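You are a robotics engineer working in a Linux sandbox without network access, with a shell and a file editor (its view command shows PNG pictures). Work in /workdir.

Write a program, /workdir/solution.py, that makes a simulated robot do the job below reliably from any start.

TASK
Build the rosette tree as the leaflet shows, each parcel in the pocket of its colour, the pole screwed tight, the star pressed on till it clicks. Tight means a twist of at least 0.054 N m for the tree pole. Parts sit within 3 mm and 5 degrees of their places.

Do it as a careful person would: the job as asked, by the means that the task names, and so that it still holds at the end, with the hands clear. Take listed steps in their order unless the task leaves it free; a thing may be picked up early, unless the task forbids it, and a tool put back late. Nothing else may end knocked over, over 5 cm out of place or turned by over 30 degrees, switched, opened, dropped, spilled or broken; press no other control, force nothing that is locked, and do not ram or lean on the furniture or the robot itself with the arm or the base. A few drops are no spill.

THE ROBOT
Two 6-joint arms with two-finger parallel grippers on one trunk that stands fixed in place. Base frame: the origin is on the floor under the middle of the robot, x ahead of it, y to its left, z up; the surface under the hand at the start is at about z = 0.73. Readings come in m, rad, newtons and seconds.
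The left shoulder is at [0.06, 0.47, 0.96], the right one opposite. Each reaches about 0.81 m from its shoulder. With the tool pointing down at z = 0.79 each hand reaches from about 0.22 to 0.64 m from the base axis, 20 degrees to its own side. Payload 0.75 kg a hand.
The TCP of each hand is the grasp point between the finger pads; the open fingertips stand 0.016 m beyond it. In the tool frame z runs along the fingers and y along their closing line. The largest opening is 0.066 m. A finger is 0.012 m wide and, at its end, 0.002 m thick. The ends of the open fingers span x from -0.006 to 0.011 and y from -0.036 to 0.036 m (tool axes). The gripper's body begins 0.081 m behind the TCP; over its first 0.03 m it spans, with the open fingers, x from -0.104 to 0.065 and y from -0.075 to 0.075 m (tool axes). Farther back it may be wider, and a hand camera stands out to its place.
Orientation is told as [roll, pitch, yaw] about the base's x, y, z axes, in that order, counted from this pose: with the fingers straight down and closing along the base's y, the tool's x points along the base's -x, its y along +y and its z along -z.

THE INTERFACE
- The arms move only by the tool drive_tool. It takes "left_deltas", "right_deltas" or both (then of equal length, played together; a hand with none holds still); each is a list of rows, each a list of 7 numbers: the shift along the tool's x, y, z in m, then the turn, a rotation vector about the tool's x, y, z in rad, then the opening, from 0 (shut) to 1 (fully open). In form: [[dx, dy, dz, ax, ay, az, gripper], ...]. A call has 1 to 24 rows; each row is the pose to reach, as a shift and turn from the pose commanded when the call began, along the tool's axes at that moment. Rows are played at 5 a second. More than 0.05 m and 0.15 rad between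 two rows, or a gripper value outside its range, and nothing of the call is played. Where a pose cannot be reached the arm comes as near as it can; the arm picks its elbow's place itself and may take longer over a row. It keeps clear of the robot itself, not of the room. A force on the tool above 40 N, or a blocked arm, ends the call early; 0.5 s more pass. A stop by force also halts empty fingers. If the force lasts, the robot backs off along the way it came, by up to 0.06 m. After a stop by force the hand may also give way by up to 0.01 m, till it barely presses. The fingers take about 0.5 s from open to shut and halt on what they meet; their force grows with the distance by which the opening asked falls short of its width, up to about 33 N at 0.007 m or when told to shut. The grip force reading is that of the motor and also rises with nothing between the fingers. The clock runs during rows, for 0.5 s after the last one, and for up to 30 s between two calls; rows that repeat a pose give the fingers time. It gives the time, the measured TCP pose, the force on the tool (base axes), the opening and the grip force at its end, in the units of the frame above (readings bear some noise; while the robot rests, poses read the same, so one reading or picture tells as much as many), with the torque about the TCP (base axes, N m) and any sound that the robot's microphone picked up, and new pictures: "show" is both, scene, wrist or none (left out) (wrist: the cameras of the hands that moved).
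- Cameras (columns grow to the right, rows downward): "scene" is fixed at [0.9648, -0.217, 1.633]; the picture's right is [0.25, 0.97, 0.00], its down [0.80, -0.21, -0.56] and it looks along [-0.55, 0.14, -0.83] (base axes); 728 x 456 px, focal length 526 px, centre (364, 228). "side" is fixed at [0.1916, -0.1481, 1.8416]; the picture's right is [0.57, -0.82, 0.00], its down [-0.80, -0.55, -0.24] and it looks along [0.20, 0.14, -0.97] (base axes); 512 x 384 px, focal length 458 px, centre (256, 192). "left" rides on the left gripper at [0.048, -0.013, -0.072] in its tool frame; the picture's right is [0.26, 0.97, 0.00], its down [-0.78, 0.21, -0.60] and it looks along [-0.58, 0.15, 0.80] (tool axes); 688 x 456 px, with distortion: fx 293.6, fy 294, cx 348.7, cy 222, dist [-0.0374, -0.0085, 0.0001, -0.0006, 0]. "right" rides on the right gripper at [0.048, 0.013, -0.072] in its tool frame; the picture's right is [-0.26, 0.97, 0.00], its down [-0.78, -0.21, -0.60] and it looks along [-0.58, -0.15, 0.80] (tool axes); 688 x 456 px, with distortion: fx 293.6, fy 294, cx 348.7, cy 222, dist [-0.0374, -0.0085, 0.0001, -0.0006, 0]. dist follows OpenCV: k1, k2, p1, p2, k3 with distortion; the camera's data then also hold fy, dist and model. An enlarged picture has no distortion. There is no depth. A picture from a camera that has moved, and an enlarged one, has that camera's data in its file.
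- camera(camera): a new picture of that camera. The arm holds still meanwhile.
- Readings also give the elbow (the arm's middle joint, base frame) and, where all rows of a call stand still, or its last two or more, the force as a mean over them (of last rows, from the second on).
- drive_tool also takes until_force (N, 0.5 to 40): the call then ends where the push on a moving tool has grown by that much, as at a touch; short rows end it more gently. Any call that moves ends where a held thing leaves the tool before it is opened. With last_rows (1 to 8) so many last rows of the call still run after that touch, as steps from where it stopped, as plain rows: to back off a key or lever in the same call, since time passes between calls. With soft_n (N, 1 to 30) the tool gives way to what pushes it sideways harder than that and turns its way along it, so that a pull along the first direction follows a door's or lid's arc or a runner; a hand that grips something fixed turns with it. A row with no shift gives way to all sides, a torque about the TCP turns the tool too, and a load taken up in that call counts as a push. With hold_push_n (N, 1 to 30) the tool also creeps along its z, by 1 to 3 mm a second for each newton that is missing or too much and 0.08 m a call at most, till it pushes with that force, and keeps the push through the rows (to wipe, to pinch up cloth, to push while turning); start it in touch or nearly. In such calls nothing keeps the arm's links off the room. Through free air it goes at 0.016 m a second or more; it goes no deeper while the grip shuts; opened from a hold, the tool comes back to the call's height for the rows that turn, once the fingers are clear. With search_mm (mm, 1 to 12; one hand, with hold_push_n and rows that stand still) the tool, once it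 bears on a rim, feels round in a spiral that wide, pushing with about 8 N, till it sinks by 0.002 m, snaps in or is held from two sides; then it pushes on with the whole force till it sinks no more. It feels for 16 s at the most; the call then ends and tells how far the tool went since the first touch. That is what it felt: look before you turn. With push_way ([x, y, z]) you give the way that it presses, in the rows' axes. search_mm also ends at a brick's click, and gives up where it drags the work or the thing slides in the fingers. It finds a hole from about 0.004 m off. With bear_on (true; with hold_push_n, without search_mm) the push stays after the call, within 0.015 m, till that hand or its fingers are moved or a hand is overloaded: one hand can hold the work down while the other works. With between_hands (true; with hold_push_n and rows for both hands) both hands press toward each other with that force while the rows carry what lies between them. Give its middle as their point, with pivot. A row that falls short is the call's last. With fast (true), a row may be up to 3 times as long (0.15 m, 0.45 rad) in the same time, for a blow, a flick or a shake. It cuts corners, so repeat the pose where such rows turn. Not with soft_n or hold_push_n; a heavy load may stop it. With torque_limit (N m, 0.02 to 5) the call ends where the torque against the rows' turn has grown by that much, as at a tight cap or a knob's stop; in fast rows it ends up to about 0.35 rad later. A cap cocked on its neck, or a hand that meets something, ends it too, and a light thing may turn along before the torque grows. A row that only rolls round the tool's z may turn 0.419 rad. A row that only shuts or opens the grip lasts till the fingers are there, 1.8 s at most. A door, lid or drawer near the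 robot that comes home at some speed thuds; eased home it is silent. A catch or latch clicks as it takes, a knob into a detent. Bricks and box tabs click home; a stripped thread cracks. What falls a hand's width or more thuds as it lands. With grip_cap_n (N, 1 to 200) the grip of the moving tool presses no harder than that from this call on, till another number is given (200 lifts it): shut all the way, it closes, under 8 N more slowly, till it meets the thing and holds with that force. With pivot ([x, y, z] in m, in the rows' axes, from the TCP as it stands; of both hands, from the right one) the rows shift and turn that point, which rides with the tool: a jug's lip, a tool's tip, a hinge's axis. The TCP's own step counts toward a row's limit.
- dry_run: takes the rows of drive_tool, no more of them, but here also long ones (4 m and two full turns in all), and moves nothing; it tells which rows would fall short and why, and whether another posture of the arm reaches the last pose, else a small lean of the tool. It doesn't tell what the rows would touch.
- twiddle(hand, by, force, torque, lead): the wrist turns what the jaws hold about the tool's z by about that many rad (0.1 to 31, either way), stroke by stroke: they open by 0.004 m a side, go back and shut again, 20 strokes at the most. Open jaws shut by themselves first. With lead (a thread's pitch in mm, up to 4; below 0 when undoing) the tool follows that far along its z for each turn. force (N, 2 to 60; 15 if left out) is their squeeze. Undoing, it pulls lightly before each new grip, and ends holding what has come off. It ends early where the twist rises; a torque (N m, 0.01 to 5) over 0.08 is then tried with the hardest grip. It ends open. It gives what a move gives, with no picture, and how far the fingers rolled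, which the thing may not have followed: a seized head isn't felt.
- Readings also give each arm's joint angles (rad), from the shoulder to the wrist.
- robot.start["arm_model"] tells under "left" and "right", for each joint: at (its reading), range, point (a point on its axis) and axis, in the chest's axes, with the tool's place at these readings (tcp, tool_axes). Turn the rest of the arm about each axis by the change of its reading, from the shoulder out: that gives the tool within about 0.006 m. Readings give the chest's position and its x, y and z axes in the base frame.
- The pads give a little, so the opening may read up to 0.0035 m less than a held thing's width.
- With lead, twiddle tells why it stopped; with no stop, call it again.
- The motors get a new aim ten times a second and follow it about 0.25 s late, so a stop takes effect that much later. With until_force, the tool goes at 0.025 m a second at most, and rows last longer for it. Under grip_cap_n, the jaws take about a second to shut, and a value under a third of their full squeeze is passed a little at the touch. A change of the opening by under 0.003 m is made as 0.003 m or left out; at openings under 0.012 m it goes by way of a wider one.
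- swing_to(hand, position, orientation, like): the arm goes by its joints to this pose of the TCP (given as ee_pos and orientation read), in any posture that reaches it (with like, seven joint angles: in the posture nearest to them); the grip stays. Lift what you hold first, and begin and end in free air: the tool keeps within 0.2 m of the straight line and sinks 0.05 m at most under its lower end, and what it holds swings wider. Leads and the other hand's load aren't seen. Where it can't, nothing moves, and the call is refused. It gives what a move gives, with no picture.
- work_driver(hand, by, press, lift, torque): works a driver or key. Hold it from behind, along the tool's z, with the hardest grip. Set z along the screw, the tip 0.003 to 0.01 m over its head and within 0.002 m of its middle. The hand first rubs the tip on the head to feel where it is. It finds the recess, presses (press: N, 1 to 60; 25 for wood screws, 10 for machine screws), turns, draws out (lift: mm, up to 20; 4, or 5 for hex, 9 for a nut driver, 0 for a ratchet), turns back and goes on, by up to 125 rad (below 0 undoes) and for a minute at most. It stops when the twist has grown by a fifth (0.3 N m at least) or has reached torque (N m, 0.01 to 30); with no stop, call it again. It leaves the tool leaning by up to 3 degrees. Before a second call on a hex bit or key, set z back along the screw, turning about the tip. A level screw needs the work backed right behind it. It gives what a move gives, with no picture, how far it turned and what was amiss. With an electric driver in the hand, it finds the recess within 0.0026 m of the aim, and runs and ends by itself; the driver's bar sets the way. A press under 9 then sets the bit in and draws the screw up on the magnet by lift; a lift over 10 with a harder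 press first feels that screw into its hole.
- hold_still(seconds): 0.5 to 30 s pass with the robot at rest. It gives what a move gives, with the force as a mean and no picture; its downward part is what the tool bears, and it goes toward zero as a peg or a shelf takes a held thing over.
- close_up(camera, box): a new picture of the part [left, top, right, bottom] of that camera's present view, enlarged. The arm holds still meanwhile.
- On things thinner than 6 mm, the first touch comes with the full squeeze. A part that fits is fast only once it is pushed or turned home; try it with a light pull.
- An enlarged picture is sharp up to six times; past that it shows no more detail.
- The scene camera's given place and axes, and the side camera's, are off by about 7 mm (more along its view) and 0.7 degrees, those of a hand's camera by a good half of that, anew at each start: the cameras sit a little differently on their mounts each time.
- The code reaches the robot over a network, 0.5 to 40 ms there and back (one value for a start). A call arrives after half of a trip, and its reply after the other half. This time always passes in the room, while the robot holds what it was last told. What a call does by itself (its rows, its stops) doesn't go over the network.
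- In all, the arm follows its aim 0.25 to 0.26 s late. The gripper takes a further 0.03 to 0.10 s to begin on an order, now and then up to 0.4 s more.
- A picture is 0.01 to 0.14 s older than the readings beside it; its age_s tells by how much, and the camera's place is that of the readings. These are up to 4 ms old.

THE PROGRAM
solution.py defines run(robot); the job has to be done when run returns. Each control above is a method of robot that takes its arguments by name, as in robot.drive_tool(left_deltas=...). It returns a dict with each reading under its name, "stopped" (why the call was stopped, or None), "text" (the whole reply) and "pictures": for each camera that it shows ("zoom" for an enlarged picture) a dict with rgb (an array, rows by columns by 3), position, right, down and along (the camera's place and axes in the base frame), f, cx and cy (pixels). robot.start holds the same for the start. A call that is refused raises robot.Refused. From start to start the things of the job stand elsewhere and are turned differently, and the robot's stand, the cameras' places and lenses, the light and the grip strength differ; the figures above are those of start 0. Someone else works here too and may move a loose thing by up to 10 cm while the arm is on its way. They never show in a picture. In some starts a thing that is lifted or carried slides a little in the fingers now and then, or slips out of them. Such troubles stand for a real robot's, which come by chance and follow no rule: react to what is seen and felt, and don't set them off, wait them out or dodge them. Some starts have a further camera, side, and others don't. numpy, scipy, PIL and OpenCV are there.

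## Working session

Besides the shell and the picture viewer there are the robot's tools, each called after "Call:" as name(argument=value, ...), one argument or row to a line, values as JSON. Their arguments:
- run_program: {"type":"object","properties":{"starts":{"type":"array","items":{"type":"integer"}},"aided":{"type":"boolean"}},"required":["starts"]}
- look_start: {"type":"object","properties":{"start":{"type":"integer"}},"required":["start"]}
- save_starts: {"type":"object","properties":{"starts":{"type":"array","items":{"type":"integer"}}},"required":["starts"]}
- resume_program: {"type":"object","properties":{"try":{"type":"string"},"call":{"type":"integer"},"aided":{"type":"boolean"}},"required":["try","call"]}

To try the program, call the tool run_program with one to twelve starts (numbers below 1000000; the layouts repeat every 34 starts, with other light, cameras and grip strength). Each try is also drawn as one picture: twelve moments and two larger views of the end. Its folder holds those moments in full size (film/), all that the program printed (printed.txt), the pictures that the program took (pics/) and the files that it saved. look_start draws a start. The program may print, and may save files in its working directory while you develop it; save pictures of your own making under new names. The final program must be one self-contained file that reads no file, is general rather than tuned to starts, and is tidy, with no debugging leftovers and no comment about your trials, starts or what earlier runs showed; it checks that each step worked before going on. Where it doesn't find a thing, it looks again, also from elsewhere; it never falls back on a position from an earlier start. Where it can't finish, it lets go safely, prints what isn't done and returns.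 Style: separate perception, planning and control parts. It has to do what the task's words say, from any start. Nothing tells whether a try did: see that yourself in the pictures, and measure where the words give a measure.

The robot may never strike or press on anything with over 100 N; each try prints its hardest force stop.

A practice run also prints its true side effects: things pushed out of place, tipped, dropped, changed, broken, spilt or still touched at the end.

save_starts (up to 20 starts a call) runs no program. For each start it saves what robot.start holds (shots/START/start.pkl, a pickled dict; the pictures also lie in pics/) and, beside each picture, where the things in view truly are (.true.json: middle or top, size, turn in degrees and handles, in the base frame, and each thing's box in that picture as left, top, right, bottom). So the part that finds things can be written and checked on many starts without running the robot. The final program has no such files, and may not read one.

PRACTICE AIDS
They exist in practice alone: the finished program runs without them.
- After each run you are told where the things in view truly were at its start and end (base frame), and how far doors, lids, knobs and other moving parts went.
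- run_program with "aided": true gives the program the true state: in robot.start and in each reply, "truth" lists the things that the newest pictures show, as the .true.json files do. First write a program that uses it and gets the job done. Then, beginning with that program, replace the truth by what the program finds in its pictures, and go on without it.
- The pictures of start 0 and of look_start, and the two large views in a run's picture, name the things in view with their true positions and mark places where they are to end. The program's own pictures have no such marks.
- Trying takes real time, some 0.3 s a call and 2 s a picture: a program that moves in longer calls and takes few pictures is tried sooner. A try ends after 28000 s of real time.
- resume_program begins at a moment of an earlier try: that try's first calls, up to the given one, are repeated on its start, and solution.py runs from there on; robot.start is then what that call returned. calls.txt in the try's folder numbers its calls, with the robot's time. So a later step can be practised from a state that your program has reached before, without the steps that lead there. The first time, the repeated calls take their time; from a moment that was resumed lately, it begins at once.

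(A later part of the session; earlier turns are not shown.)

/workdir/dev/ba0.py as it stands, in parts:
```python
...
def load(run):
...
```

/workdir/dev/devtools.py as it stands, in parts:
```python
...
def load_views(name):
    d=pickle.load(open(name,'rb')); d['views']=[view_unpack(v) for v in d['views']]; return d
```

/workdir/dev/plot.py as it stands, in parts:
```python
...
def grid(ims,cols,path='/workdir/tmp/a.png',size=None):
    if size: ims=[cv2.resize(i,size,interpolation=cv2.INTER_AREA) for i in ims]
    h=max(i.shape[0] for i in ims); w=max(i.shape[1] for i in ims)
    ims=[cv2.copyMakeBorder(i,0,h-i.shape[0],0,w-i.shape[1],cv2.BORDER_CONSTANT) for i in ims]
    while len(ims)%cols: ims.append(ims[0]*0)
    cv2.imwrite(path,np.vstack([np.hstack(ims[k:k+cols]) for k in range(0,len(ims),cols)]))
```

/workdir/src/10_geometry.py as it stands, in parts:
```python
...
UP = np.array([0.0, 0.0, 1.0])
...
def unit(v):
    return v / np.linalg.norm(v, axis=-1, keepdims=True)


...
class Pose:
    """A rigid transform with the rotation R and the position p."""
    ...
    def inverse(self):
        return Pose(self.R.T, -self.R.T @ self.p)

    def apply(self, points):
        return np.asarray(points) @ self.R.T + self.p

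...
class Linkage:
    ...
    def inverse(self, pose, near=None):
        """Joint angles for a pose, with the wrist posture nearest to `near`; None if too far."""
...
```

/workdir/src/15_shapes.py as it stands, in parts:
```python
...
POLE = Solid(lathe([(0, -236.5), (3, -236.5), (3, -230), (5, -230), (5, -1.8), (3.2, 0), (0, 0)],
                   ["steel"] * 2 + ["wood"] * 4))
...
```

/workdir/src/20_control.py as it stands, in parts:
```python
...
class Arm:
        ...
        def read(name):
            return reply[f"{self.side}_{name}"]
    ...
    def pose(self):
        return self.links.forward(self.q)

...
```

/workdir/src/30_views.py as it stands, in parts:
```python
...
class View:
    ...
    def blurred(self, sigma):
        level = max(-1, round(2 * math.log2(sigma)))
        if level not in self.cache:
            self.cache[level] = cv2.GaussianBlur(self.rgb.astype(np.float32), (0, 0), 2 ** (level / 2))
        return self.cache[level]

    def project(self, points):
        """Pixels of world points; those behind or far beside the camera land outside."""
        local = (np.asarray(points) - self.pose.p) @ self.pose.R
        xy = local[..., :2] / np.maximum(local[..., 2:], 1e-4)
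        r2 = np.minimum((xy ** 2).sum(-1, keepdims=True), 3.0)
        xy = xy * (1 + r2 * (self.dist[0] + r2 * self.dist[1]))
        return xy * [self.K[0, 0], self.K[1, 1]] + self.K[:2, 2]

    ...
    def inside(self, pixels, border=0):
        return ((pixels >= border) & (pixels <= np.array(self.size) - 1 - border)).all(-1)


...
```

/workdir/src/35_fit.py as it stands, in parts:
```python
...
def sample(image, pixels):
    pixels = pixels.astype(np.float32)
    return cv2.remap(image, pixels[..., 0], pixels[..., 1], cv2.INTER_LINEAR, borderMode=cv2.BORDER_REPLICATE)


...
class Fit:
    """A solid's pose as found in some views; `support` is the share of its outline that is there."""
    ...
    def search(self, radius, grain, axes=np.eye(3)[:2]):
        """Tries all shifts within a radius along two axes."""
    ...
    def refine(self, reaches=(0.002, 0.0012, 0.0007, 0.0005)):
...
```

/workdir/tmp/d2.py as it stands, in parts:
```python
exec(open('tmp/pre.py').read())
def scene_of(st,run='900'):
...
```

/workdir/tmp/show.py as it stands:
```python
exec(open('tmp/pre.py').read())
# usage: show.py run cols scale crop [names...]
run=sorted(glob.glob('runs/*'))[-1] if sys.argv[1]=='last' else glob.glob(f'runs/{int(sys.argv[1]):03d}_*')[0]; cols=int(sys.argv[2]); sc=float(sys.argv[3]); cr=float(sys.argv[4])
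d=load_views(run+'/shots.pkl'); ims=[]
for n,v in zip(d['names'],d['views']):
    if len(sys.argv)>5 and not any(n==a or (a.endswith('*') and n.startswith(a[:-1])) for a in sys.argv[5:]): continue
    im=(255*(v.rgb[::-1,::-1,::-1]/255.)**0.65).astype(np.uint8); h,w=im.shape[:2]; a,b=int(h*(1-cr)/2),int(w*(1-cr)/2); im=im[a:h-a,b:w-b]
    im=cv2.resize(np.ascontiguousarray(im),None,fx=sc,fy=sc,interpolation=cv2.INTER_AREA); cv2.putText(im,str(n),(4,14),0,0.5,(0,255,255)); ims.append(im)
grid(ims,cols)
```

View /workdir/start0/pics/000_scene.png

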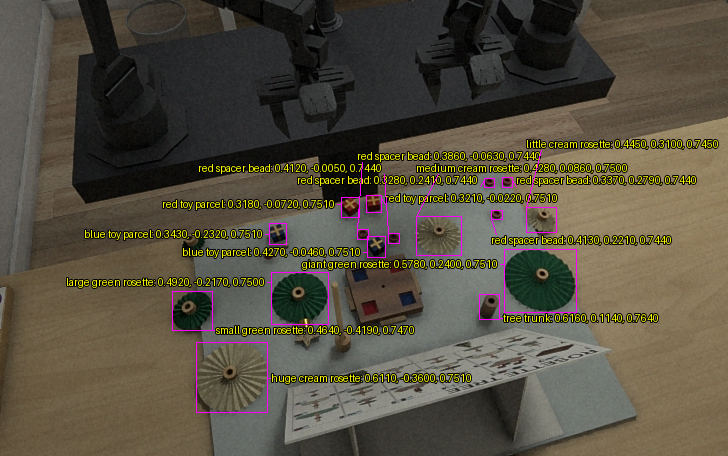

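```bash
cd /workdir && ls runs/028_start5 runs/027_start5 runs/016_start5 && cat runs/027_start5/printed.txt | head -40; cat runs/028_start5/printed.txt | head -40; python3 -c "
import json
t=json.load(open('shots/0/pics/000_scene.true.json')) if __import__('os').path.exists('shots/0/pics/000_scene.true.json') else None
print(str(t)[:1200])"; ls shots/0/pics
```

```text
runs/016_start5:
calls.log
calls.txt
film
film.png
printed.txt
shots.pkl
solution.py

runs/027_start5:
calls.log
calls.txt
film
film.png
pics
printed.txt
solution.py

runs/028_start5:
calls.log
calls.txt
film
film.png
pics
press.pkl
printed.txt
shots.pkl
solution.py
star [472.4093 -66.0096 977.9408] 0.788909671939759 [ 0.2193 -0.5511 -0.2659]
left [473.1889 -66.7658 977.2358] 0.7910911053013338
0.012 [ 0.2 -0.3 12.3] [0.2 4.3 4.8] []
0.006 [-0.3 -0.4  6. ] [1.3 2.4 5.4] []
0.003 [ 0.3 -0.   1.5] [-3.8 -6.6  2.4] []
0.001 [-0.3 -0.1  0.5] [ 4.6 10.1 -0.3] []
0 [-0.3  0.1  0.7] [ -5.5 -10.2   1.3] []
-0.001 [ 0.1 -0.1  0.5] [-0.3  2.3  4.5] []
1 [-0.3 -0.4 -2.5] [ 0.3  0.5 -0.1] [-0.9  0.7  4.6] 0.0221 ['heard: snap']
2 [-0.5 -0.7 -2.7] [ 0.3  0.6 -0.2] [-1.3 -5.9  7.2] 0.0221 []
3 [-0.5 -0.8 -2.7] [ 0.5  0.7 -0.3] [1.5 1.6 9.9] 0.0221 []
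4 [-0.7 -1.2 -2.4] [ 0.9  1.2 -0.4] [ 3.   3.5 10.2] 0.0221 []
6 [-1.4 -1.9 -2.7] [ 1.4  2.  -0.6] [ 4.4  0.2 15.4] 0.0221 []
9 [-2.2 -3.6 -2.7] [ 2.4  3.1 -1.2] [ 3.1  0.3 19.1] 0.0221 []
12 [-2.5 -4.5 -2.5] [ 2.9  3.9 -1.3] [ 6.   2.8 25.4] 0.0211 []
15 [-3.1 -5.8 -2.7] [ 4.   4.9 -1.8] [ 8.7  6.6 31.7] 0.0208 []
18 [-3.9 -7.  -2.6] [ 4.6  5.7 -2.2] [10.5  5.8 36.6] 0.0211 []
Traceback (most recent call last):
  File "solution.py", line 836, in run
    r.play([q0-r.lag(r.q,way*(F>0))+tau/KP]*2)
    ~~~~~~^^^^^^^^^^^^^^^^^^^^^^^^^^^^^^^^^^^^
  File "solution.py", line 381, in play
    raise Trouble(f"the {self.side} arm was stopped: {self.reply['stopped']}")
<run_path>.Trouble: the right arm was stopped: stopped in row 2 (right hand): the force on the tool passed its limit at 53 N (the readings are from after the stop); the commanded pose is now the measured one
star [472.3828 -66.0083 978.0349] 0.7906884575314921 [ 0.2285 -0.5356 -0.3197]
left [473.1854 -66.751  977.2299] 0.7948550766771452
0.012 [ 0.2 -0.3 11.9] [0.2 4.3 4.8] []
0.006 [-0.3 -0.4  5.6] [1.3 2.3 5.3] []
0.003 [ 0.2 -0.5  3.5] [0.2 1.8 4.4] []
0.001 [-0.3 -0.3  1. ] [1.1 3.1 4.3] []
0 [ 0.1  0.2 -0.6] [ -7.3 -13.3   2.2] []
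-0.001 [ 0.2  0.6 -0.7] [0.7 0.4 4.8] []
1 [-0.2 -0.3 -1.4] [ 0.1  0.3 -0.1] [-1.4 -0.8  5.4] 0.0221 ['heard: snap']
2 [-0.3 -0.6 -1.6] [ 0.2  0.4 -0.2] [-0.7 -2.4  7.5] 0.0221 []
3 [-0.4 -1.  -1.5] [ 0.6  0.6 -0.3] [ 0.2  1.7 10.2] 0.0221 []
4 [-0.6 -1.  -1.6] [ 0.9  1.  -0.4] [ 0.9  0.9 10.9] 0.0221 []
5 [-0.9 -1.5 -1.7] [ 1.   1.6 -0.7] [ 1.2 -0.5 12.3] 0.0221 []
6 [-1.2 -1.8 -1.6] [ 1.3  1.8 -0.9] [ 4.1  2.1 15.2] 0.0221 []
7 [-1.3 -1.8 -1.7] [ 1.5  2.  -0.8] [ 3.8  4.1 17.1] 0.0221 []
8 [-1.1 -2.6 -1.7] [ 1.9  2.5 -1. ] [ 4.7  1.7 19.6] 0.0218 []
9 [-1.4 -2.8 -1.7] [ 2.2  2.8 -1. ] [ 6.7  6.7 21.1] 0.0215 []
10 [-1.5 -3.3 -1.6] [ 2.6  3.3 -1.1] [ 6.7  6.6 23.7] 0.0211 []
11 [-1.7 -3.6 -1.7] [ 2.5  3.5 -1.2] [ 7.1  4.1 24.6] 0.0211 []
kp [np.float64(-58.4), np.float64(-242.9), np.float64(-344.6), np.float64(-64.2), np.float64(-38.3), np.float64(-16.8)] [0.0033 0.0381 0.0226 0.0816 0.0067 0.0171] [ -0.8555 -12.9188 -10.0005  -4.9392  -1.2071  -0.3583]
left [472.8296 -67.3177 976.3194] 0.821156007694844
{'time_s': 0.0, 'things': [{'name': 'red toy parcel', 'centre': [0.318, -0.072, 0.751], 'size': [0.026, 0.026, 0.024], 'yaw': -155.0, 'tilt': 0, 'foot_top_z': [0.739, 0.763], 'box': [341, 197, 359, 217]}, {'name': 'blue toy parcel', 'centre': [0.427, -0.046, 0.751], 'size': [0.026, 0.026, 0.024], 'yaw': -165.0, 'tilt': 0, 'foot_top_z': [0.739, 0.763], 'box': [367, 236, 385, 257]}, {'name': 'red toy parcel', 'centre': [0.321, -0.022, 0.751], 'size': [0.026, 0.026, 0.024], 'yaw': -6.0, 'tilt': 0, 'foot_top_z': [0.739, 0.763], 'box': [366, 195, 381, 212]}, {'name': 'blue toy parcel', 'centre': [0.343, -0.232, 0.751], 'size': [0.026, 0.026, 0.024], 'yaw': 9.0, 'tilt': 0, 'foot_top_z': [0.739, 0.763], 'box': [269, 223, 286, 244]}, {'name': 'tree trunk', 'centre': [0.616, 0.114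, 0.764], 'size': [0.026, 0.026, 0.05], 'yaw': 150.0, 'tilt': 0, 'foot_top_z': [0.739, 0.789], 'box': [479, 294, 499, 319]}, {'name': 'giant green rosette', 'centre': [0.578, 0.24, 0.751], 'size': [0.136, 0.129, 0.024], 'yaw': 95.0, 'tilt': 0, 'foot_top_z': [0.739, 0.763], 'box': [504, 249, 576, 312]}, {'name': 'red spacer bead', 'centre': [0.413, 0.221, 0.744], 'size': [0.022, 0.022, 0.01], 'yaw': 21.0, 'tilt': 0,
000_left.json
000_left.png
000_left.true.json
000_right.json
000_right.png
000_right.true.json
000_scene.json
000_scene.png
000_scene.true.json
000_side.json
000_side.png
000_side.true.json
```

```bash
cd /workdir && for r in 008 009 010 011 012 013; do echo "#### $r"; awk '/^def run/{f=1} f' runs/${r}_start5/solution.py | head -30 | cut -c1-260; echo ---; head -c 1800 runs/${r}_start5/printed.txt; done
```

```text
#### 008
def run(robot):
    global ARMS
    robot=Rec(robot); l,r=ARMS=arms5(robot)
    l.swing(park(l)); r.swing(park(r))
    def dry(p,R):
        step=r.aim.inverse()@Pose(R,p)
        t=robot.dry_run(right_deltas=[[*step.p.tolist(),*rot_log(step.R).tolist(),1.0]])['text']; return t[:200]
    r.swing(r.solve(Pose(tool_axes(np.pi/2,0),[0.35,-0.1,0.80])))
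    print(dry([0.1,-0.1,0.80],tool_axes(np.pi/2,0)))
    r.swing(r.solve(Pose(tool_axes(np.pi/2,0),[0.35,-0.1,0.95])))
    r.swing(r.solve(Pose(tool_axes(np.pi/2,0),[0.12,-0.1,0.95])))
    print(dry([0.12,-0.1,0.75],tool_axes(np.pi/2,0)))
    r.swing(r.solve(Pose(tool_axes(0.5,1.0),[0.45,-0.25,0.95])))
    l.swing(l.solve(Pose(tool_axes(-1.0,0.7),[0.37,0.10,0.87])))
    P=np.array([0.5565,-0.169,0.86]); h=0.55; lean=1.4
    r.opening=0.5
    r.follow([r.solve(at(P-0.05*level(h),h,lean))]); rep(r,'pre')
    zoom_at(r,P,0.05,'pole_pre')
    r.line(at(P,h,lean)); print(r.settle(at(P,h,lean))); rep(r,'at')
    zoom_at(r,P,0.03,'pole_at')
    r.grip(0,rows=8,grip_cap_n=15); rep(r,'gripped')
    zoom_at(r,P,0.03,'pole_grip')
    r.line(at(P+[0,0,0.045],h,lean),pace=0.3); rep(r,'lifted')
    zoom_at(r,P+[0,0,0.045],0.03,'pole_lift')
    zoom_at(l,P+[0,0,-0.06],0.03,'pole_lift_l')
    H=np.array([0.4734,-0.0634,0.758]); T=H+[0,0,0.118+0.02]
    r.line(at([P[0],P[1],0.93],h,lean)); r.line(at([H[0],H[1],0.93],0.75,lean)); r.line(at(T,0.75,lean)); print(r.settle(at(T,0.75,lean))); rep(r,'over')
    r.relax()
    zoom_at(l,H+[0,0,0.02],0.02,'over_l'); zoom_at(l,H+[0,0,0.13],0.14,'over_l_wide'); zoom_at(r,H+[0,0,0.02],0.02,'over_r'); SHOTS.append(r.look()); NAMES.append('wide_r')
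    done()
---
right hand would fall short: row 1 (row 1: the arm would meet the robot's body; short by 0.136 m and 0.017 rad; no clear posture reaches the last pose from here)
right hand would fall short: row 1 (row 1: the arm would meet the robot's body; short by 0.104 m and 0.017 rad; no clear posture reaches the last pose from here)
pre res [-5.  3. 14.  0.  7. -4.] q [ 0.54  0.58  2.19 -0.01 -1.02  0.  ] w 0.033 F [-7.  -5.4  7.5] 0.1 []
0.0004867549833461581
at res [ 3.  6. 11.  6.  7. -2.] q [ 0.54  0.66  1.98 -0.01 -0.89  0.  ] w 0.033 F [-9.3 -5.1  8.1] 0.0 []
gripped res [ 3.  8.  9.  2.  2. -1.] q [ 0.54  0.66  1.97 -0.01 -0.9   0.  ] w 0.0089 F [-6.6 -2.4  6.9] 16.5 []
lifted res [ 1. 45. -2. -1. -4.  1.] q [ 0.54  0.53  1.99 -0.01 -0.79  0.01] w 0.0089 F [ 9.5  6.6 -9.5] 16.4 []
0.001494286073161206
over res [-1.  6. 11. -2. 10. -1.] q [ 0.79  0.55  2.    0.05 -0.81 -0.03] w 0.0089 F [-6.7 -8.5  6.1] 16.2 []
#### 009
def run(robot):
    print([k for k in robot.start])
    robot,l,r=resumed(robot,shut=['right']); rep(r,'start')
    H=np.array([0.4734,-0.0638,0.758]); T=H+[0.0002,0,0.1226]
    R=rot_exp([0.0077,-0.0066,0])@r.pose.R
    def P(dz): return Pose(R,T+[0,0,dz]-R@np.array([0.0035,0,0.008]))
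    def snap(n):
        zoom_at(l,H+[0,0,0.008],0.012,n); print(n,((r.pose.apply([0.0035,0,0.008])-T)*1e3).round(1),r.force,r.reply['right_ft_torque'],[x for x in r.reply['text'].split('\n') if not x.startswith(('left','right','chest','t:'))])
    r.line(P(0.004)); print(r.settle(P(0.004))); snap('hover')
    for dz in (0,-0.003,-0.006):
        r.line(P(dz),rest=2); snap('down%g'%dz)
    about(r,H,0.6,pace=0.5); snap('ccw')
    for k in range(3):
        about(r,H,-0.4,pace=0.5); snap('cw%d'%k)
    done()

---
['stopped', 'text', 't', 'left_ee_pos', 'left_orientation', 'left_force', 'left_ft_torque', 'left_grip_width', 'left_grasp_force', 'left_joint angles', 'left_elbow', 'right_ee_pos', 'right_orientation', 'right_force', 'right_ft_torque', 'right_grip_width', 'right_grasp_force', 'right_joint angles', 'right_elbow', 'chest position', 'chest axes', 'taken', 'pictures', 'arm_model']
start res [-0. 24.  3.  0.  2. -1.] q [ 0.79  0.55  2.    0.05 -0.81 -0.03] w 0.0089 F [ 1.6  0.6 -0.1] 16.6 []
0.0004020065251661081
hover [-0.3 -0.2  4.3] [-1.6 -3.2 -0.1] [-0.26, 0.28, 0.05] []
down0 [-0.4 -0.   2.2] [-3.9 -4.   6.9] [-0.2, 0.29, -0.07] []
down-0.003 [-0.   0.3  2.2] [-8.  -7.2  9.4] [-0.08, 0.05, -0.1] []
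down-0.006 [0.6 0.6 2. ] [-5.6 -6.6  9.8] [-0.21, 0.12, 0.0] []
ccw [-1.2  1.4  1.9] [-10.8  -4.3   7.2] [-0.18, 0.01, -0.24] []
cw0 [-0.2  2.   2.2] [ 9.5  5.2 -9.9] [0.22, -0.16, 0.15] []
cw1 [-0.3  0.7  2. ] [-4.2 -8.4  6.9] [-0.08, 0.25, 0.13] []
cw2 [-0.5 -0.1  1.8] [ -4.1 -11.7   6.2] [0.02, 0.15, 0.24] []
#### 010
def run(robot):
    global ARMS
    robot=Rec(robot); l,r=ARMS=arms5(robot)
    l.swing(park(l)); r.swing(r.solve(Pose(tool_axes(0.6,0.5),[0.46,-0.1,0.85])))
    log=[]
    for j,way in((0,1),(1,1),(2,-1),(4,1),(1,-1)):
        r.relax(); c=r.aim_joints.copy(); w=np.eye(6)[j]*way
        c[j]=(r.motor-r.lag(r.q,w))[j]+way*0.004
        for k in range(36):
            if k<24: c=c+w*0.0005
            r.play([c]*(1 if k<12 else 3)); log.append((j,way,c.copy(),r.motor.copy(),r.reply['right_ee_pos'],r.reply['t'],r.force))
    pickle.dump(log,open('log.pkl','wb'))

---
#### 011
def run(robot):
    global ARMS
    robot=Rec(robot); l,r=ARMS=arms5(robot)
    l.swing(park(l)); r.swing(r.solve(Pose(tool_axes(0.6,0.5),[0.46,-0.1,0.85])))
    log=[]
    for j,way in((0,1),(1,1),(2,-1),(4,1),(1,-1),(0,-1),(2,1),(4,-1),(3,1)):
        c=r.motor-r.lag(r.q,0); w=np.eye(6)[j]*way
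        for k in range(22):
            if k==3: c[j]=(r.motor-r.lag(r.q,w))[j]
            if 3<k<12: c=c+w*0.001
            if k==16: c[j]=(r.motor-r.lag(r.q,w))[j]+0.01*way
            if k==19: c=r.motor-r.lag(r.q,0)
            r.swing(c+r.offsets); log.append((j,way,c.copy(),r.motor.copy(),r.reply['right_ee_pos'],r.reply['t'],r.force))
    pickle.dump(log,open('log.pkl','wb'))

---
#### 012
def run(robot):
    robot,l,r=resumed(robot,shut=['right'])
    H=np.array([0.4716,-0.0652,0.7598]); T=H+[0.0,0,0.123]; G=np.array([0.0035,0,0.008])
    R=rot_exp([0.0077,-0.0066,0])@r.pose.R
    def P(dz): return Pose(R,T+[0,0,dz]-R@G)
    def snap(n):
        zoom_at(l,H+[0,0,0.008],0.012,n); print(n,((r.pose.apply(G)-T)*1e3).round(1),r.force,r.reply['right_ft_torque'],[x for x in r.reply['text'].split('\n') if not x.startswith(('left','right','chest','t:'))])
    r.line(P(0.002)); print(r.settle(P(0.002))); snap('hover')
    for dz in (-0.002,-0.005):
        r.line(P(dz),rest=2); snap('down%g'%dz)
    about(r,H,0.6,dz=-0.001,pace=0.5); snap('ccw')
    for k in range(4):
        about(r,H,-0.35,dz=-0.001,pace=0.5); snap('cw%d'%k)
    done()

---
0.0003699691063659238
hover [-0.2  0.3  2.1] [ 2.1  2.1 -0.7] [-0.07, 0.11, 0.03] []
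down-0.002 [ 0.8 -1.   1.3] [-2.6 -3.2  5. ] [0.05, -0.15, 0.03] []
down-0.005 [-0.1 -0.5 -4.3] [-5.4 -5.   6.5] [-0.16, 0.3, -0.04] []
ccw [-0.6 -0.5 -4.5] [-10.5  -5.3   6. ] [0.02, 0.02, -0.16] []
cw0 [ 0.1 -0.5 -4.6] [ 9.   4.6 -9.5] [0.15, -0.14, 0.14] []
cw1 [-0.1 -0.9 -4.4] [-3.5 -5.5  6.2] [-0.14, 0.23, 0.1] []
cw2 [ 0.3 -1.6 -4.8] [-3.5 -9.1  7.6] [-0.05, 0.19, 0.17] []
cw3 [ 0.  -1.7 -4.5] [ -3.2 -11.6   7. ] [0.03, 0.12, 0.27] []
#### 013
def run(robot):
    robot,l,r=resumed(robot,shut=['right'])
    H=np.array([0.4716,-0.0655,0.7598]); T=H+[0.0,0,0.118]; G=np.array([0.0035,0,0.008])
    def odd(): return [x for x in r.reply['text'].split('\n') if not x.startswith(('left','right','chest','t:'))]
    def snap(n):
        zoom_at(l,H+[0,0,0.008],0.012,n); print(n,((r.pose.apply(G)-T)*1e3).round(1),r.width,r.reply['right_grasp_force'],odd())
    for k in range(14):
        r.grip(0.022,rows=3)
        if k==0: zoom_at(l,H+[0,0,0.13],0.14,'wide')
        n=12; path=[r.q]
        for h in np.linspace(0.0,1.4,n): path.append(r.solve(at(T,h,1.4),path[-1]))
        r.follow(path[1:]); r.settle(at(T,1.4,1.4),0.001,tries=3)
        r.grip(0,rows=7,grip_cap_n=8)
        about(r,H,-1.4,dz=-0.001,pace=1); snap('s%d'%k)
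    r.grip(0.022,rows=3); snap('end')
    r.line(at(T-0.04*level(0),0,1.4))
    done()

---
s0 [ 0.7 -1.5  0.1] 0.0089 15.3 []
s1 [ 0.9 -1.5  0.2] 0.0089 13.9 []
s2 [ 1.1 -1.4 -0.9] 0.0086 14.0 []
s3 [ 0.7 -1.3 -2.8] 0.0089 15.0 []
s4 [ 0.6 -1.  -1.4] 0.0089 14.4 []
s5 [ 1.5 -1.1  1.2] 0.0089 14.3 []
s6 [ 0.8 -1.1  1.2] 0.0089 9.4 []
s7 [ 1.2 -1.4  1.9] 0.0089 12.0 []
s8 [ 0.7 -1.1 -0.3] 0.0089 14.0 []
s9 [ 0.8 -0.9 -1.7] 0.0089 13.9 []
s10 [ 0.8 -0.5  0.1] 0.0092 9.8 []
s11 [ 0.3 -0.7 -1.5] 0.0089 12.0 []
s12 [ 0.1 -0.8 -0.5] 0.0089 11.9 []
s13 [-0.9 -0.5 -1.3] 0.0089 14.1 []
end [-3.   1.  -2.9] 0.0218 0.0 []
```

```bash
cd /workdir && python3 tmp/show.py 13 4 0.5 0.9 && cp tmp/a.png tmp/b.png && python3 tmp/show.py 12 4 0.5 0.9; cat runs/013_start5/calls.log | head -12 | cut -c1-250; cat runs/031_start3/calls.txt | head -12 | cut -c1-200
```

```text
#1 swing_to {'hand': 'left', 'position': [0.3715056411182638, 0.10517131850573123, 0.8753857848656702], 'orientation': [-0.02743978871932251, -0.6943801312566631, -0.9875389779310215], 'like': [0.8042822607576117 | t: 60.2
#2 swing_to {'hand': 'right', 'position': [0.46203461329507245, -0.07046245269962907, 0.9037083364927472], 'orientation': [-0.04957492449590812, -1.442246498846296, -0.023840752011719], 'like': [1.112130837387675 | t: 61.0
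#3 drive_tool {'right_deltas': 3} | t: 62.3 ; right joints allow a turn about the tool's z of: [3.84, -2.269]
#4 camera {'camera': 'left'} | taken
#5 close_up {'camera': 'left', 'box': [78, 149, 514, 440]} | 1.44 times; it has an f, cx and cy of its own
#6 drive_tool {'right_deltas': 21} | t: 67.1 ; right joints allow a turn about the tool's z of: [2.443, -3.491]
#7 drive_tool {'right_deltas': 2} | t: 68.0 ; right joints allow a turn about the tool's z of: [2.443, -3.491]
#8 drive_tool {'right_deltas': 2} | t: 69.0 ; right joints allow a turn about the tool's z of: [2.443, -3.491]
#9 drive_tool {'right_deltas': 7, 'grip_cap_n': 8} | t: 71.7 ; right joints allow a turn about the tool's z of: [2.443, -3.491]
#10 drive_tool {'right_deltas': 16} | t: 75.5 ; right joints allow a turn about the tool's z of: [3.84, -2.269]
#11 close_up {'camera': 'left', 'box': [264, 136, 378, 212]} | 5.92 times; it has an f, cx and cy of its own
#12 drive_tool {'right_deltas': 3} | t: 76.6 ; right joints allow a turn about the tool's z of: [3.84, -2.269]
1 1.9 s swing_to
2 3.8 s swing_to
3 5.5 s swing_to
4 5.5 s camera
5 6.8 s swing_to
6 6.8 s camera
7 8.3 s swing_to
8 8.3 s camera
9 10.0 s swing_to
10 10.0 s camera
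11 11.3 s swing_to
12 11.4 s camera
```

View /workdir/tmp/b.png

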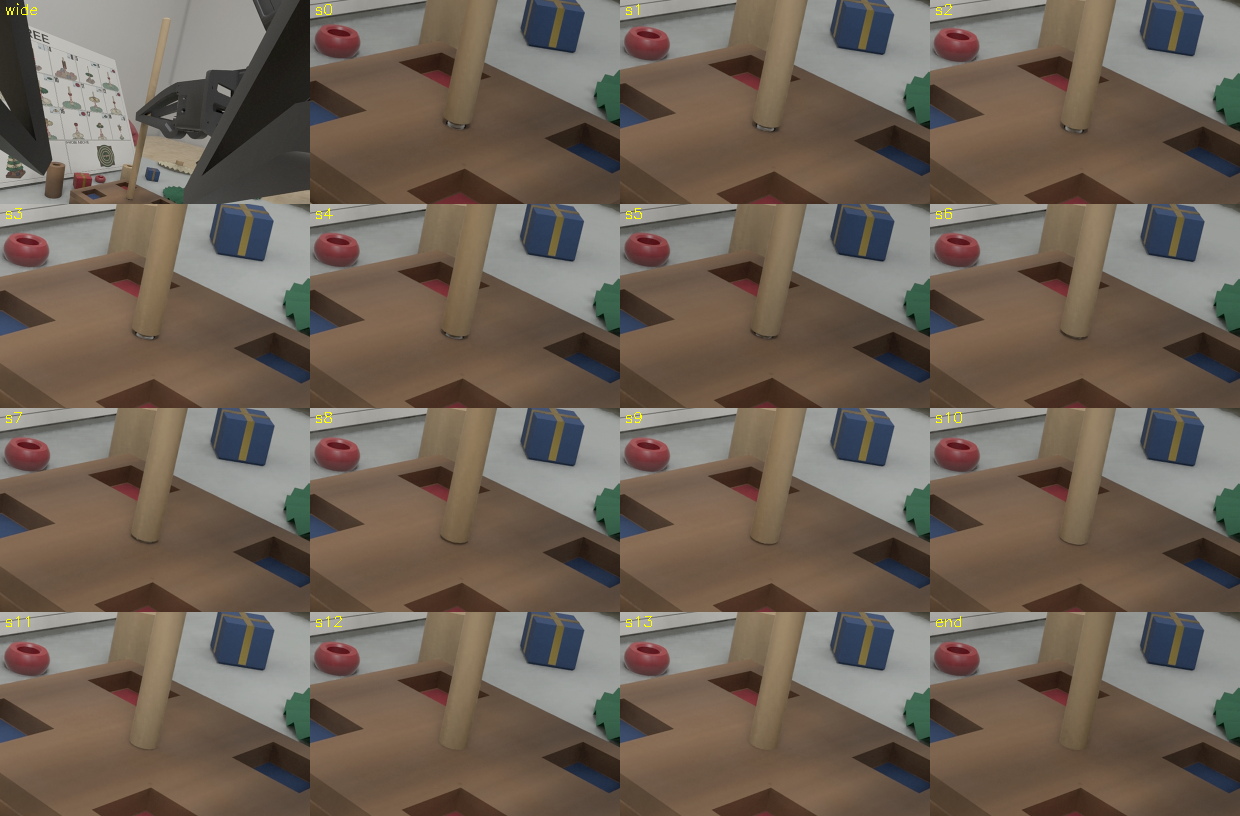

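View /workdir/tmp/a.png

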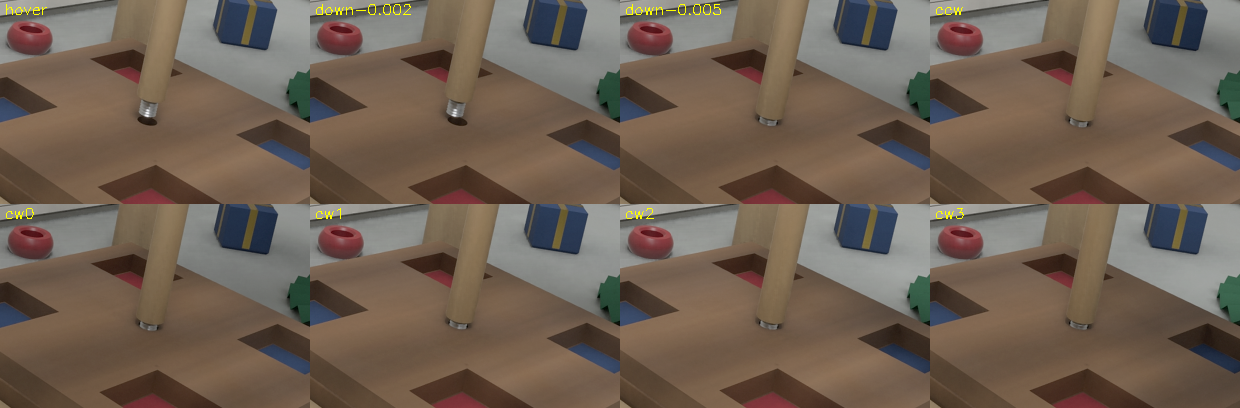

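```bash
cd /workdir && grep -h -o "| .*\(stopped\|left the\|heard\).*" runs/*/calls.log | cut -c1-260 | sort | uniq -c | sort -rn | head -12; cat > tmp/g1.py <<'E'
exec(open('tmp/pre.py').read())
d=load_views('runs/013_start5/shots.pkl'); H=np.array([0.4716,-0.0655,0.7598])
def grain(view,pose):
    eye=pose.inverse().apply(view.pose.p); a=math.atan2(eye[1],eye[0])+np.linspace(-0.9,0.9,24); z=np.linspace(-0.226,-0.205,60)
    P=np.stack(np.broadcast_arrays(0.005*np.cos(a),0.005*np.sin(a),z[:,None]),-1)
    px=view.project(pose.apply(P)); g=np.log(sample(view.blurred(1.4),px).mean(2)+6)
    return g,view.inside(px).mean()
G=[];ims=[]
for n,v in zip(d['names'],d['views']):
    if n=='wide': continue
    f=Fit(POLE,[v],Pose(None,H+[0,0,0.23]),[.002,.002,.001,.01,.01,.001]).search(0.003,0.0005,np.array([np.cross(UP,unit((H-v.pose.p)*[1,1,0])),UP])).refine()
    g,s=grain(v,f.pose); h=g-cv2.GaussianBlur(g,(0,0),4); h-=h.mean(0); G.append(h); ims.append(cv2.resize(np.clip(128+h*4000,0,255).astype(np.uint8),None,fx=3,fy=3)[...,None].repeat(3,2))
    print(n,round(f.support,2),s,(f.pose.apply([0,0,-.23])*1e3).round(1),'sd %.4f'%h.std(),'corr %.2f'%(np.corrcoef(G[-1].ravel(),G[-2].ravel())[0,1] if len(G)>1 else 0))
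grid(ims,15)
E
python3 tmp/g1.py
```

```text
      1 | t: 60.4 ; right joints allow a turn about the tool's z of: [1.92, -4.014] ; stops so far: 1 ; stopped in row 10 (right hand): the arm was blocked (hand on something outside); the commanded pose is now the measured one
      1 | t: 388.7 ; right joints allow a turn about the tool's z of: [3.316, -2.618] ; stopped in row 16 (right hand): the torque grew by the amount asked; the commanded pose is now the measured one
      1 | t: 383.2 ; left joints allow a turn about the tool's z of: [0.349, -5.585] ; stopped in row 4 (left hand): the held thing left the tool; the commanded pose is now the measured one
      1 | t: 376.2 ; right joints allow a turn about the tool's z of: [4.189, -1.745] ; stops so far: 1, the hardest at 53 N ; stopped in row 2 (right hand): the force on the tool passed its limit at 53 N (the readings are from after the stop); the commanded pose is n
      1 | t: 370.5 ; right joints allow a turn about the tool's z of: [4.014, -1.92] ; stopped in row 2 (right hand): the held thing left the tool; the commanded pose is now the measured one
      1 | t: 368.0 ; right joints allow a turn about the tool's z of: [4.189, -1.92] ; heard: snap
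      1 | t: 367.9 ; right joints allow a turn about the tool's z of: [4.189, -1.92] ; heard: snap
      1 | t: 367.0 ; right joints allow a turn about the tool's z of: [4.014, -1.92] ; heard: snap
      1 | t: 347.5 ; left joints allow a turn about the tool's z of: [1.745, -4.189] ; stops so far: 1, the hardest at 40 N ; stopped in row 8 (left hand): the force on the tool passed its limit at 40 N (the readings are from after the stop); the commanded pose is now
      1 | t: 341.2 ; right joints allow a turn about the tool's z of: [2.967, -2.967] ; stopped in row 10 (right hand): the torque grew by the amount asked; the commanded pose is now the measured one
      1 | t: 282.0 ; right joints allow a turn about the tool's z of: [3.142, -2.793] ; stopped in row 13 (right hand): the torque grew by the amount asked; the commanded pose is now the measured one
s0 0.57 1.0 [472.2 -65.6 762.4] sd 0.0094 corr 0.00
s1 0.64 1.0 [471.4 -65.1 762.4] sd 0.0087 corr 0.51
s2 0.7 1.0 [471.9 -65.1 761.9] sd 0.0090 corr 0.19
s3 0.59 1.0 [471.8 -65.6 761.5] sd 0.0085 corr 0.29
s4 0.6 1.0 [471.8 -65.2 761.6] sd 0.0091 corr 0.33
s5 0.56 1.0 [471.7 -64.4 761.7] sd 0.0088 corr 0.59
s6 0.65 1.0 [471.9 -64.7 761.4] sd 0.0089 corr 0.62
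s7 0.63 1.0 [471.8 -65.  761.2] sd 0.0095 corr 0.36
s8 0.53 1.0 [472.3 -65.6 760.6] sd 0.0091 corr 0.41
s9 0.56 1.0 [471.8 -64.7 760.7] sd 0.0092 corr 0.55
s10 0.63 1.0 [471.8 -64.5 760.5] sd 0.0084 corr 0.34
s11 0.66 1.0 [471.8 -64.5 760.3] sd 0.0091 corr 0.47
s12 0.63 1.0 [472.  -64.7 759.9] sd 0.0097 corr 0.47
s13 0.58 1.0 [472.1 -64.9 759.8] sd 0.0096 corr 0.82
end 0.58 1.0 [472.1 -64.9 759.7] sd 0.0093 corr 0.21
```

```bash
cd /workdir && grep -l "for k,off in enumerate" runs/*/solution.py; for r in $(grep -l "for k,off in enumerate" runs/*/solution.py); do cat $(dirname $r)/printed.txt | cut -c1-220; done; grep -l "def parcel(a,name" runs/*/solution.py | tail -1 | xargs dirname | xargs -I{} head -24 {}/printed.txt | cut -c1-200
```

```text
runs/023_start5/solution.py
0 e0.3 [-0.1  0.   0.3] y-0 t[ 0. -0.] s0.8,0.9 | [ 1.6 -0.9  1. ] | [ 1.7 -0.1  5.2] >> [ 1.5 -0.5 -0.9] y0 t[0. 1.] s0.8,0.8 [469.8 -65.1]
1 e0.8 [-0.7 -2.7  2.5] y0 t[1. 3.] s0.7,0.9 | [ 0.  -0.2  1.8] | [0.4 0.2 6.1] >> [-0.7 -1.5  1.1] y2 t[3. 1.] s0.6,0.9 [470.3 -65.4]
2 e0.7 [-1.2 -0.   3.5] y0 t[2. 0.] s0.4,0.9 | [1.6 0.8 6. ] | [2.5 1.7 9.8] >> [4.7 3.8 2.4] y-0 t[-5. -0.] s0.6,0.9 [470.1 -65.2]
3 e0.2 [-0.9 -2.6  2.4] y-1 t[-2.  2.] s0.7,0.9 | [ 1.6 -0.6  4. ] | [2.9 0.8 9. ] >> [ 2.9  5.3 -0. ] y-1 t[-1. -2.] s0.8,0.9 [470.1 -65. ]
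4 e0.2 [ 0.2 -2.   1.7] y0 t[-0.  2.] s0.8,0.9 | [0.9 0.7 1.2] | [0.2 1.4 0.9] >> [ 0.4 -0.4 -5.6] y0 t[-1.  0.] s0.7,0.9 [470.2 -65.2]
5 e1.7 [2.4 1.9 4.3] y0 t[-1.  0.] s0.7,0.9 | [-0.6 -0.   0.2] | [-0.1  0.4  4.8] >> [ 1.2  2.2 -1.4] y0 t[-1. -1.] s0.7,0.9 [470.6 -65.1]
6 e0.3 [2.4 0.1 1.5] y-0 t[-0.  0.] s0.8,0.9 | [-0.   0.4  1.7] | [1.4 1.1 5.8] >> [ 3.9  0.6 -0.3] y-1 t[-2.  0.] s0.8,0.9 [470.5 -64.9]
7 e0.3 [ 0.1  2.5 -0.6] y0 t[-0.  1.] s0.7,0.9 | [1.  0.3 0.5] | [0.4 0.3 2.1] >> [ 0.9  4.8 -6.9] y0 t[-1. -0.] s0.8,0.4 [469.4 -68.7]
8 e0.4 [-3.  -1.8  1.6] y1 t[0. 1.] s0.8,0.9 | [ 0.9 -0.3  3. ] | [ 1.3 -0.8  2. ] >> [-0.6  0.3 -5.7] y-0 t[-1. -0.] s0.7,0.9 [470.3 -65.6]
p1 [ 357.3 -138.9  762.5] 156.1 0.93
grip 0.0257 4.4
  off [-0.23  1.38  6.56] yaw 0.6 tilt [-0.8 -2.3] sup 0.81 0.57 B [473.2 -65.3 760.1] held [2.5 0.8 2.6] 0.0257
  settle 1.39
  off [-0.49  1.95  2.69] yaw 0.0 tilt [-1.5  0.4] sup 0.8 0.58 B [473.4 -65.4 759.7] held [2.1 0.7 3.7] 0.0257
  settle 0.83
  off [-1.28  0.28  1.24] yaw -0.5 tilt [-0.  0.] sup 0.79 0.58 B [473.6 -65.5 759.8] held [2.3 1.  3.8] 0.0257
   in 0.0 [-0.9 -0.1 -0.1] [-20.5 -12.7   3.2]
   in -0.003 [-1.7  0.5  0.4] [4.8 5.5 6.7]
   in -0.007 [-1.5  1.   3.6] [-20.5 -13.8   7.5]
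   in -0.01 [-1.4  1.6  4.3] [-20.5 -13.3   7.9]
JAM
  end [-1.13  0.26 -1.65] tilt [-0.8 -1.2]
p2 [ 541.1 -240.3  761.2] 134.2 0.83
grip 0.0251 8.5
the right arm was stopped: stopped in row 10 (right hand): the arm was blocked (hand on something outside); the commanded pose is now the measured one
```

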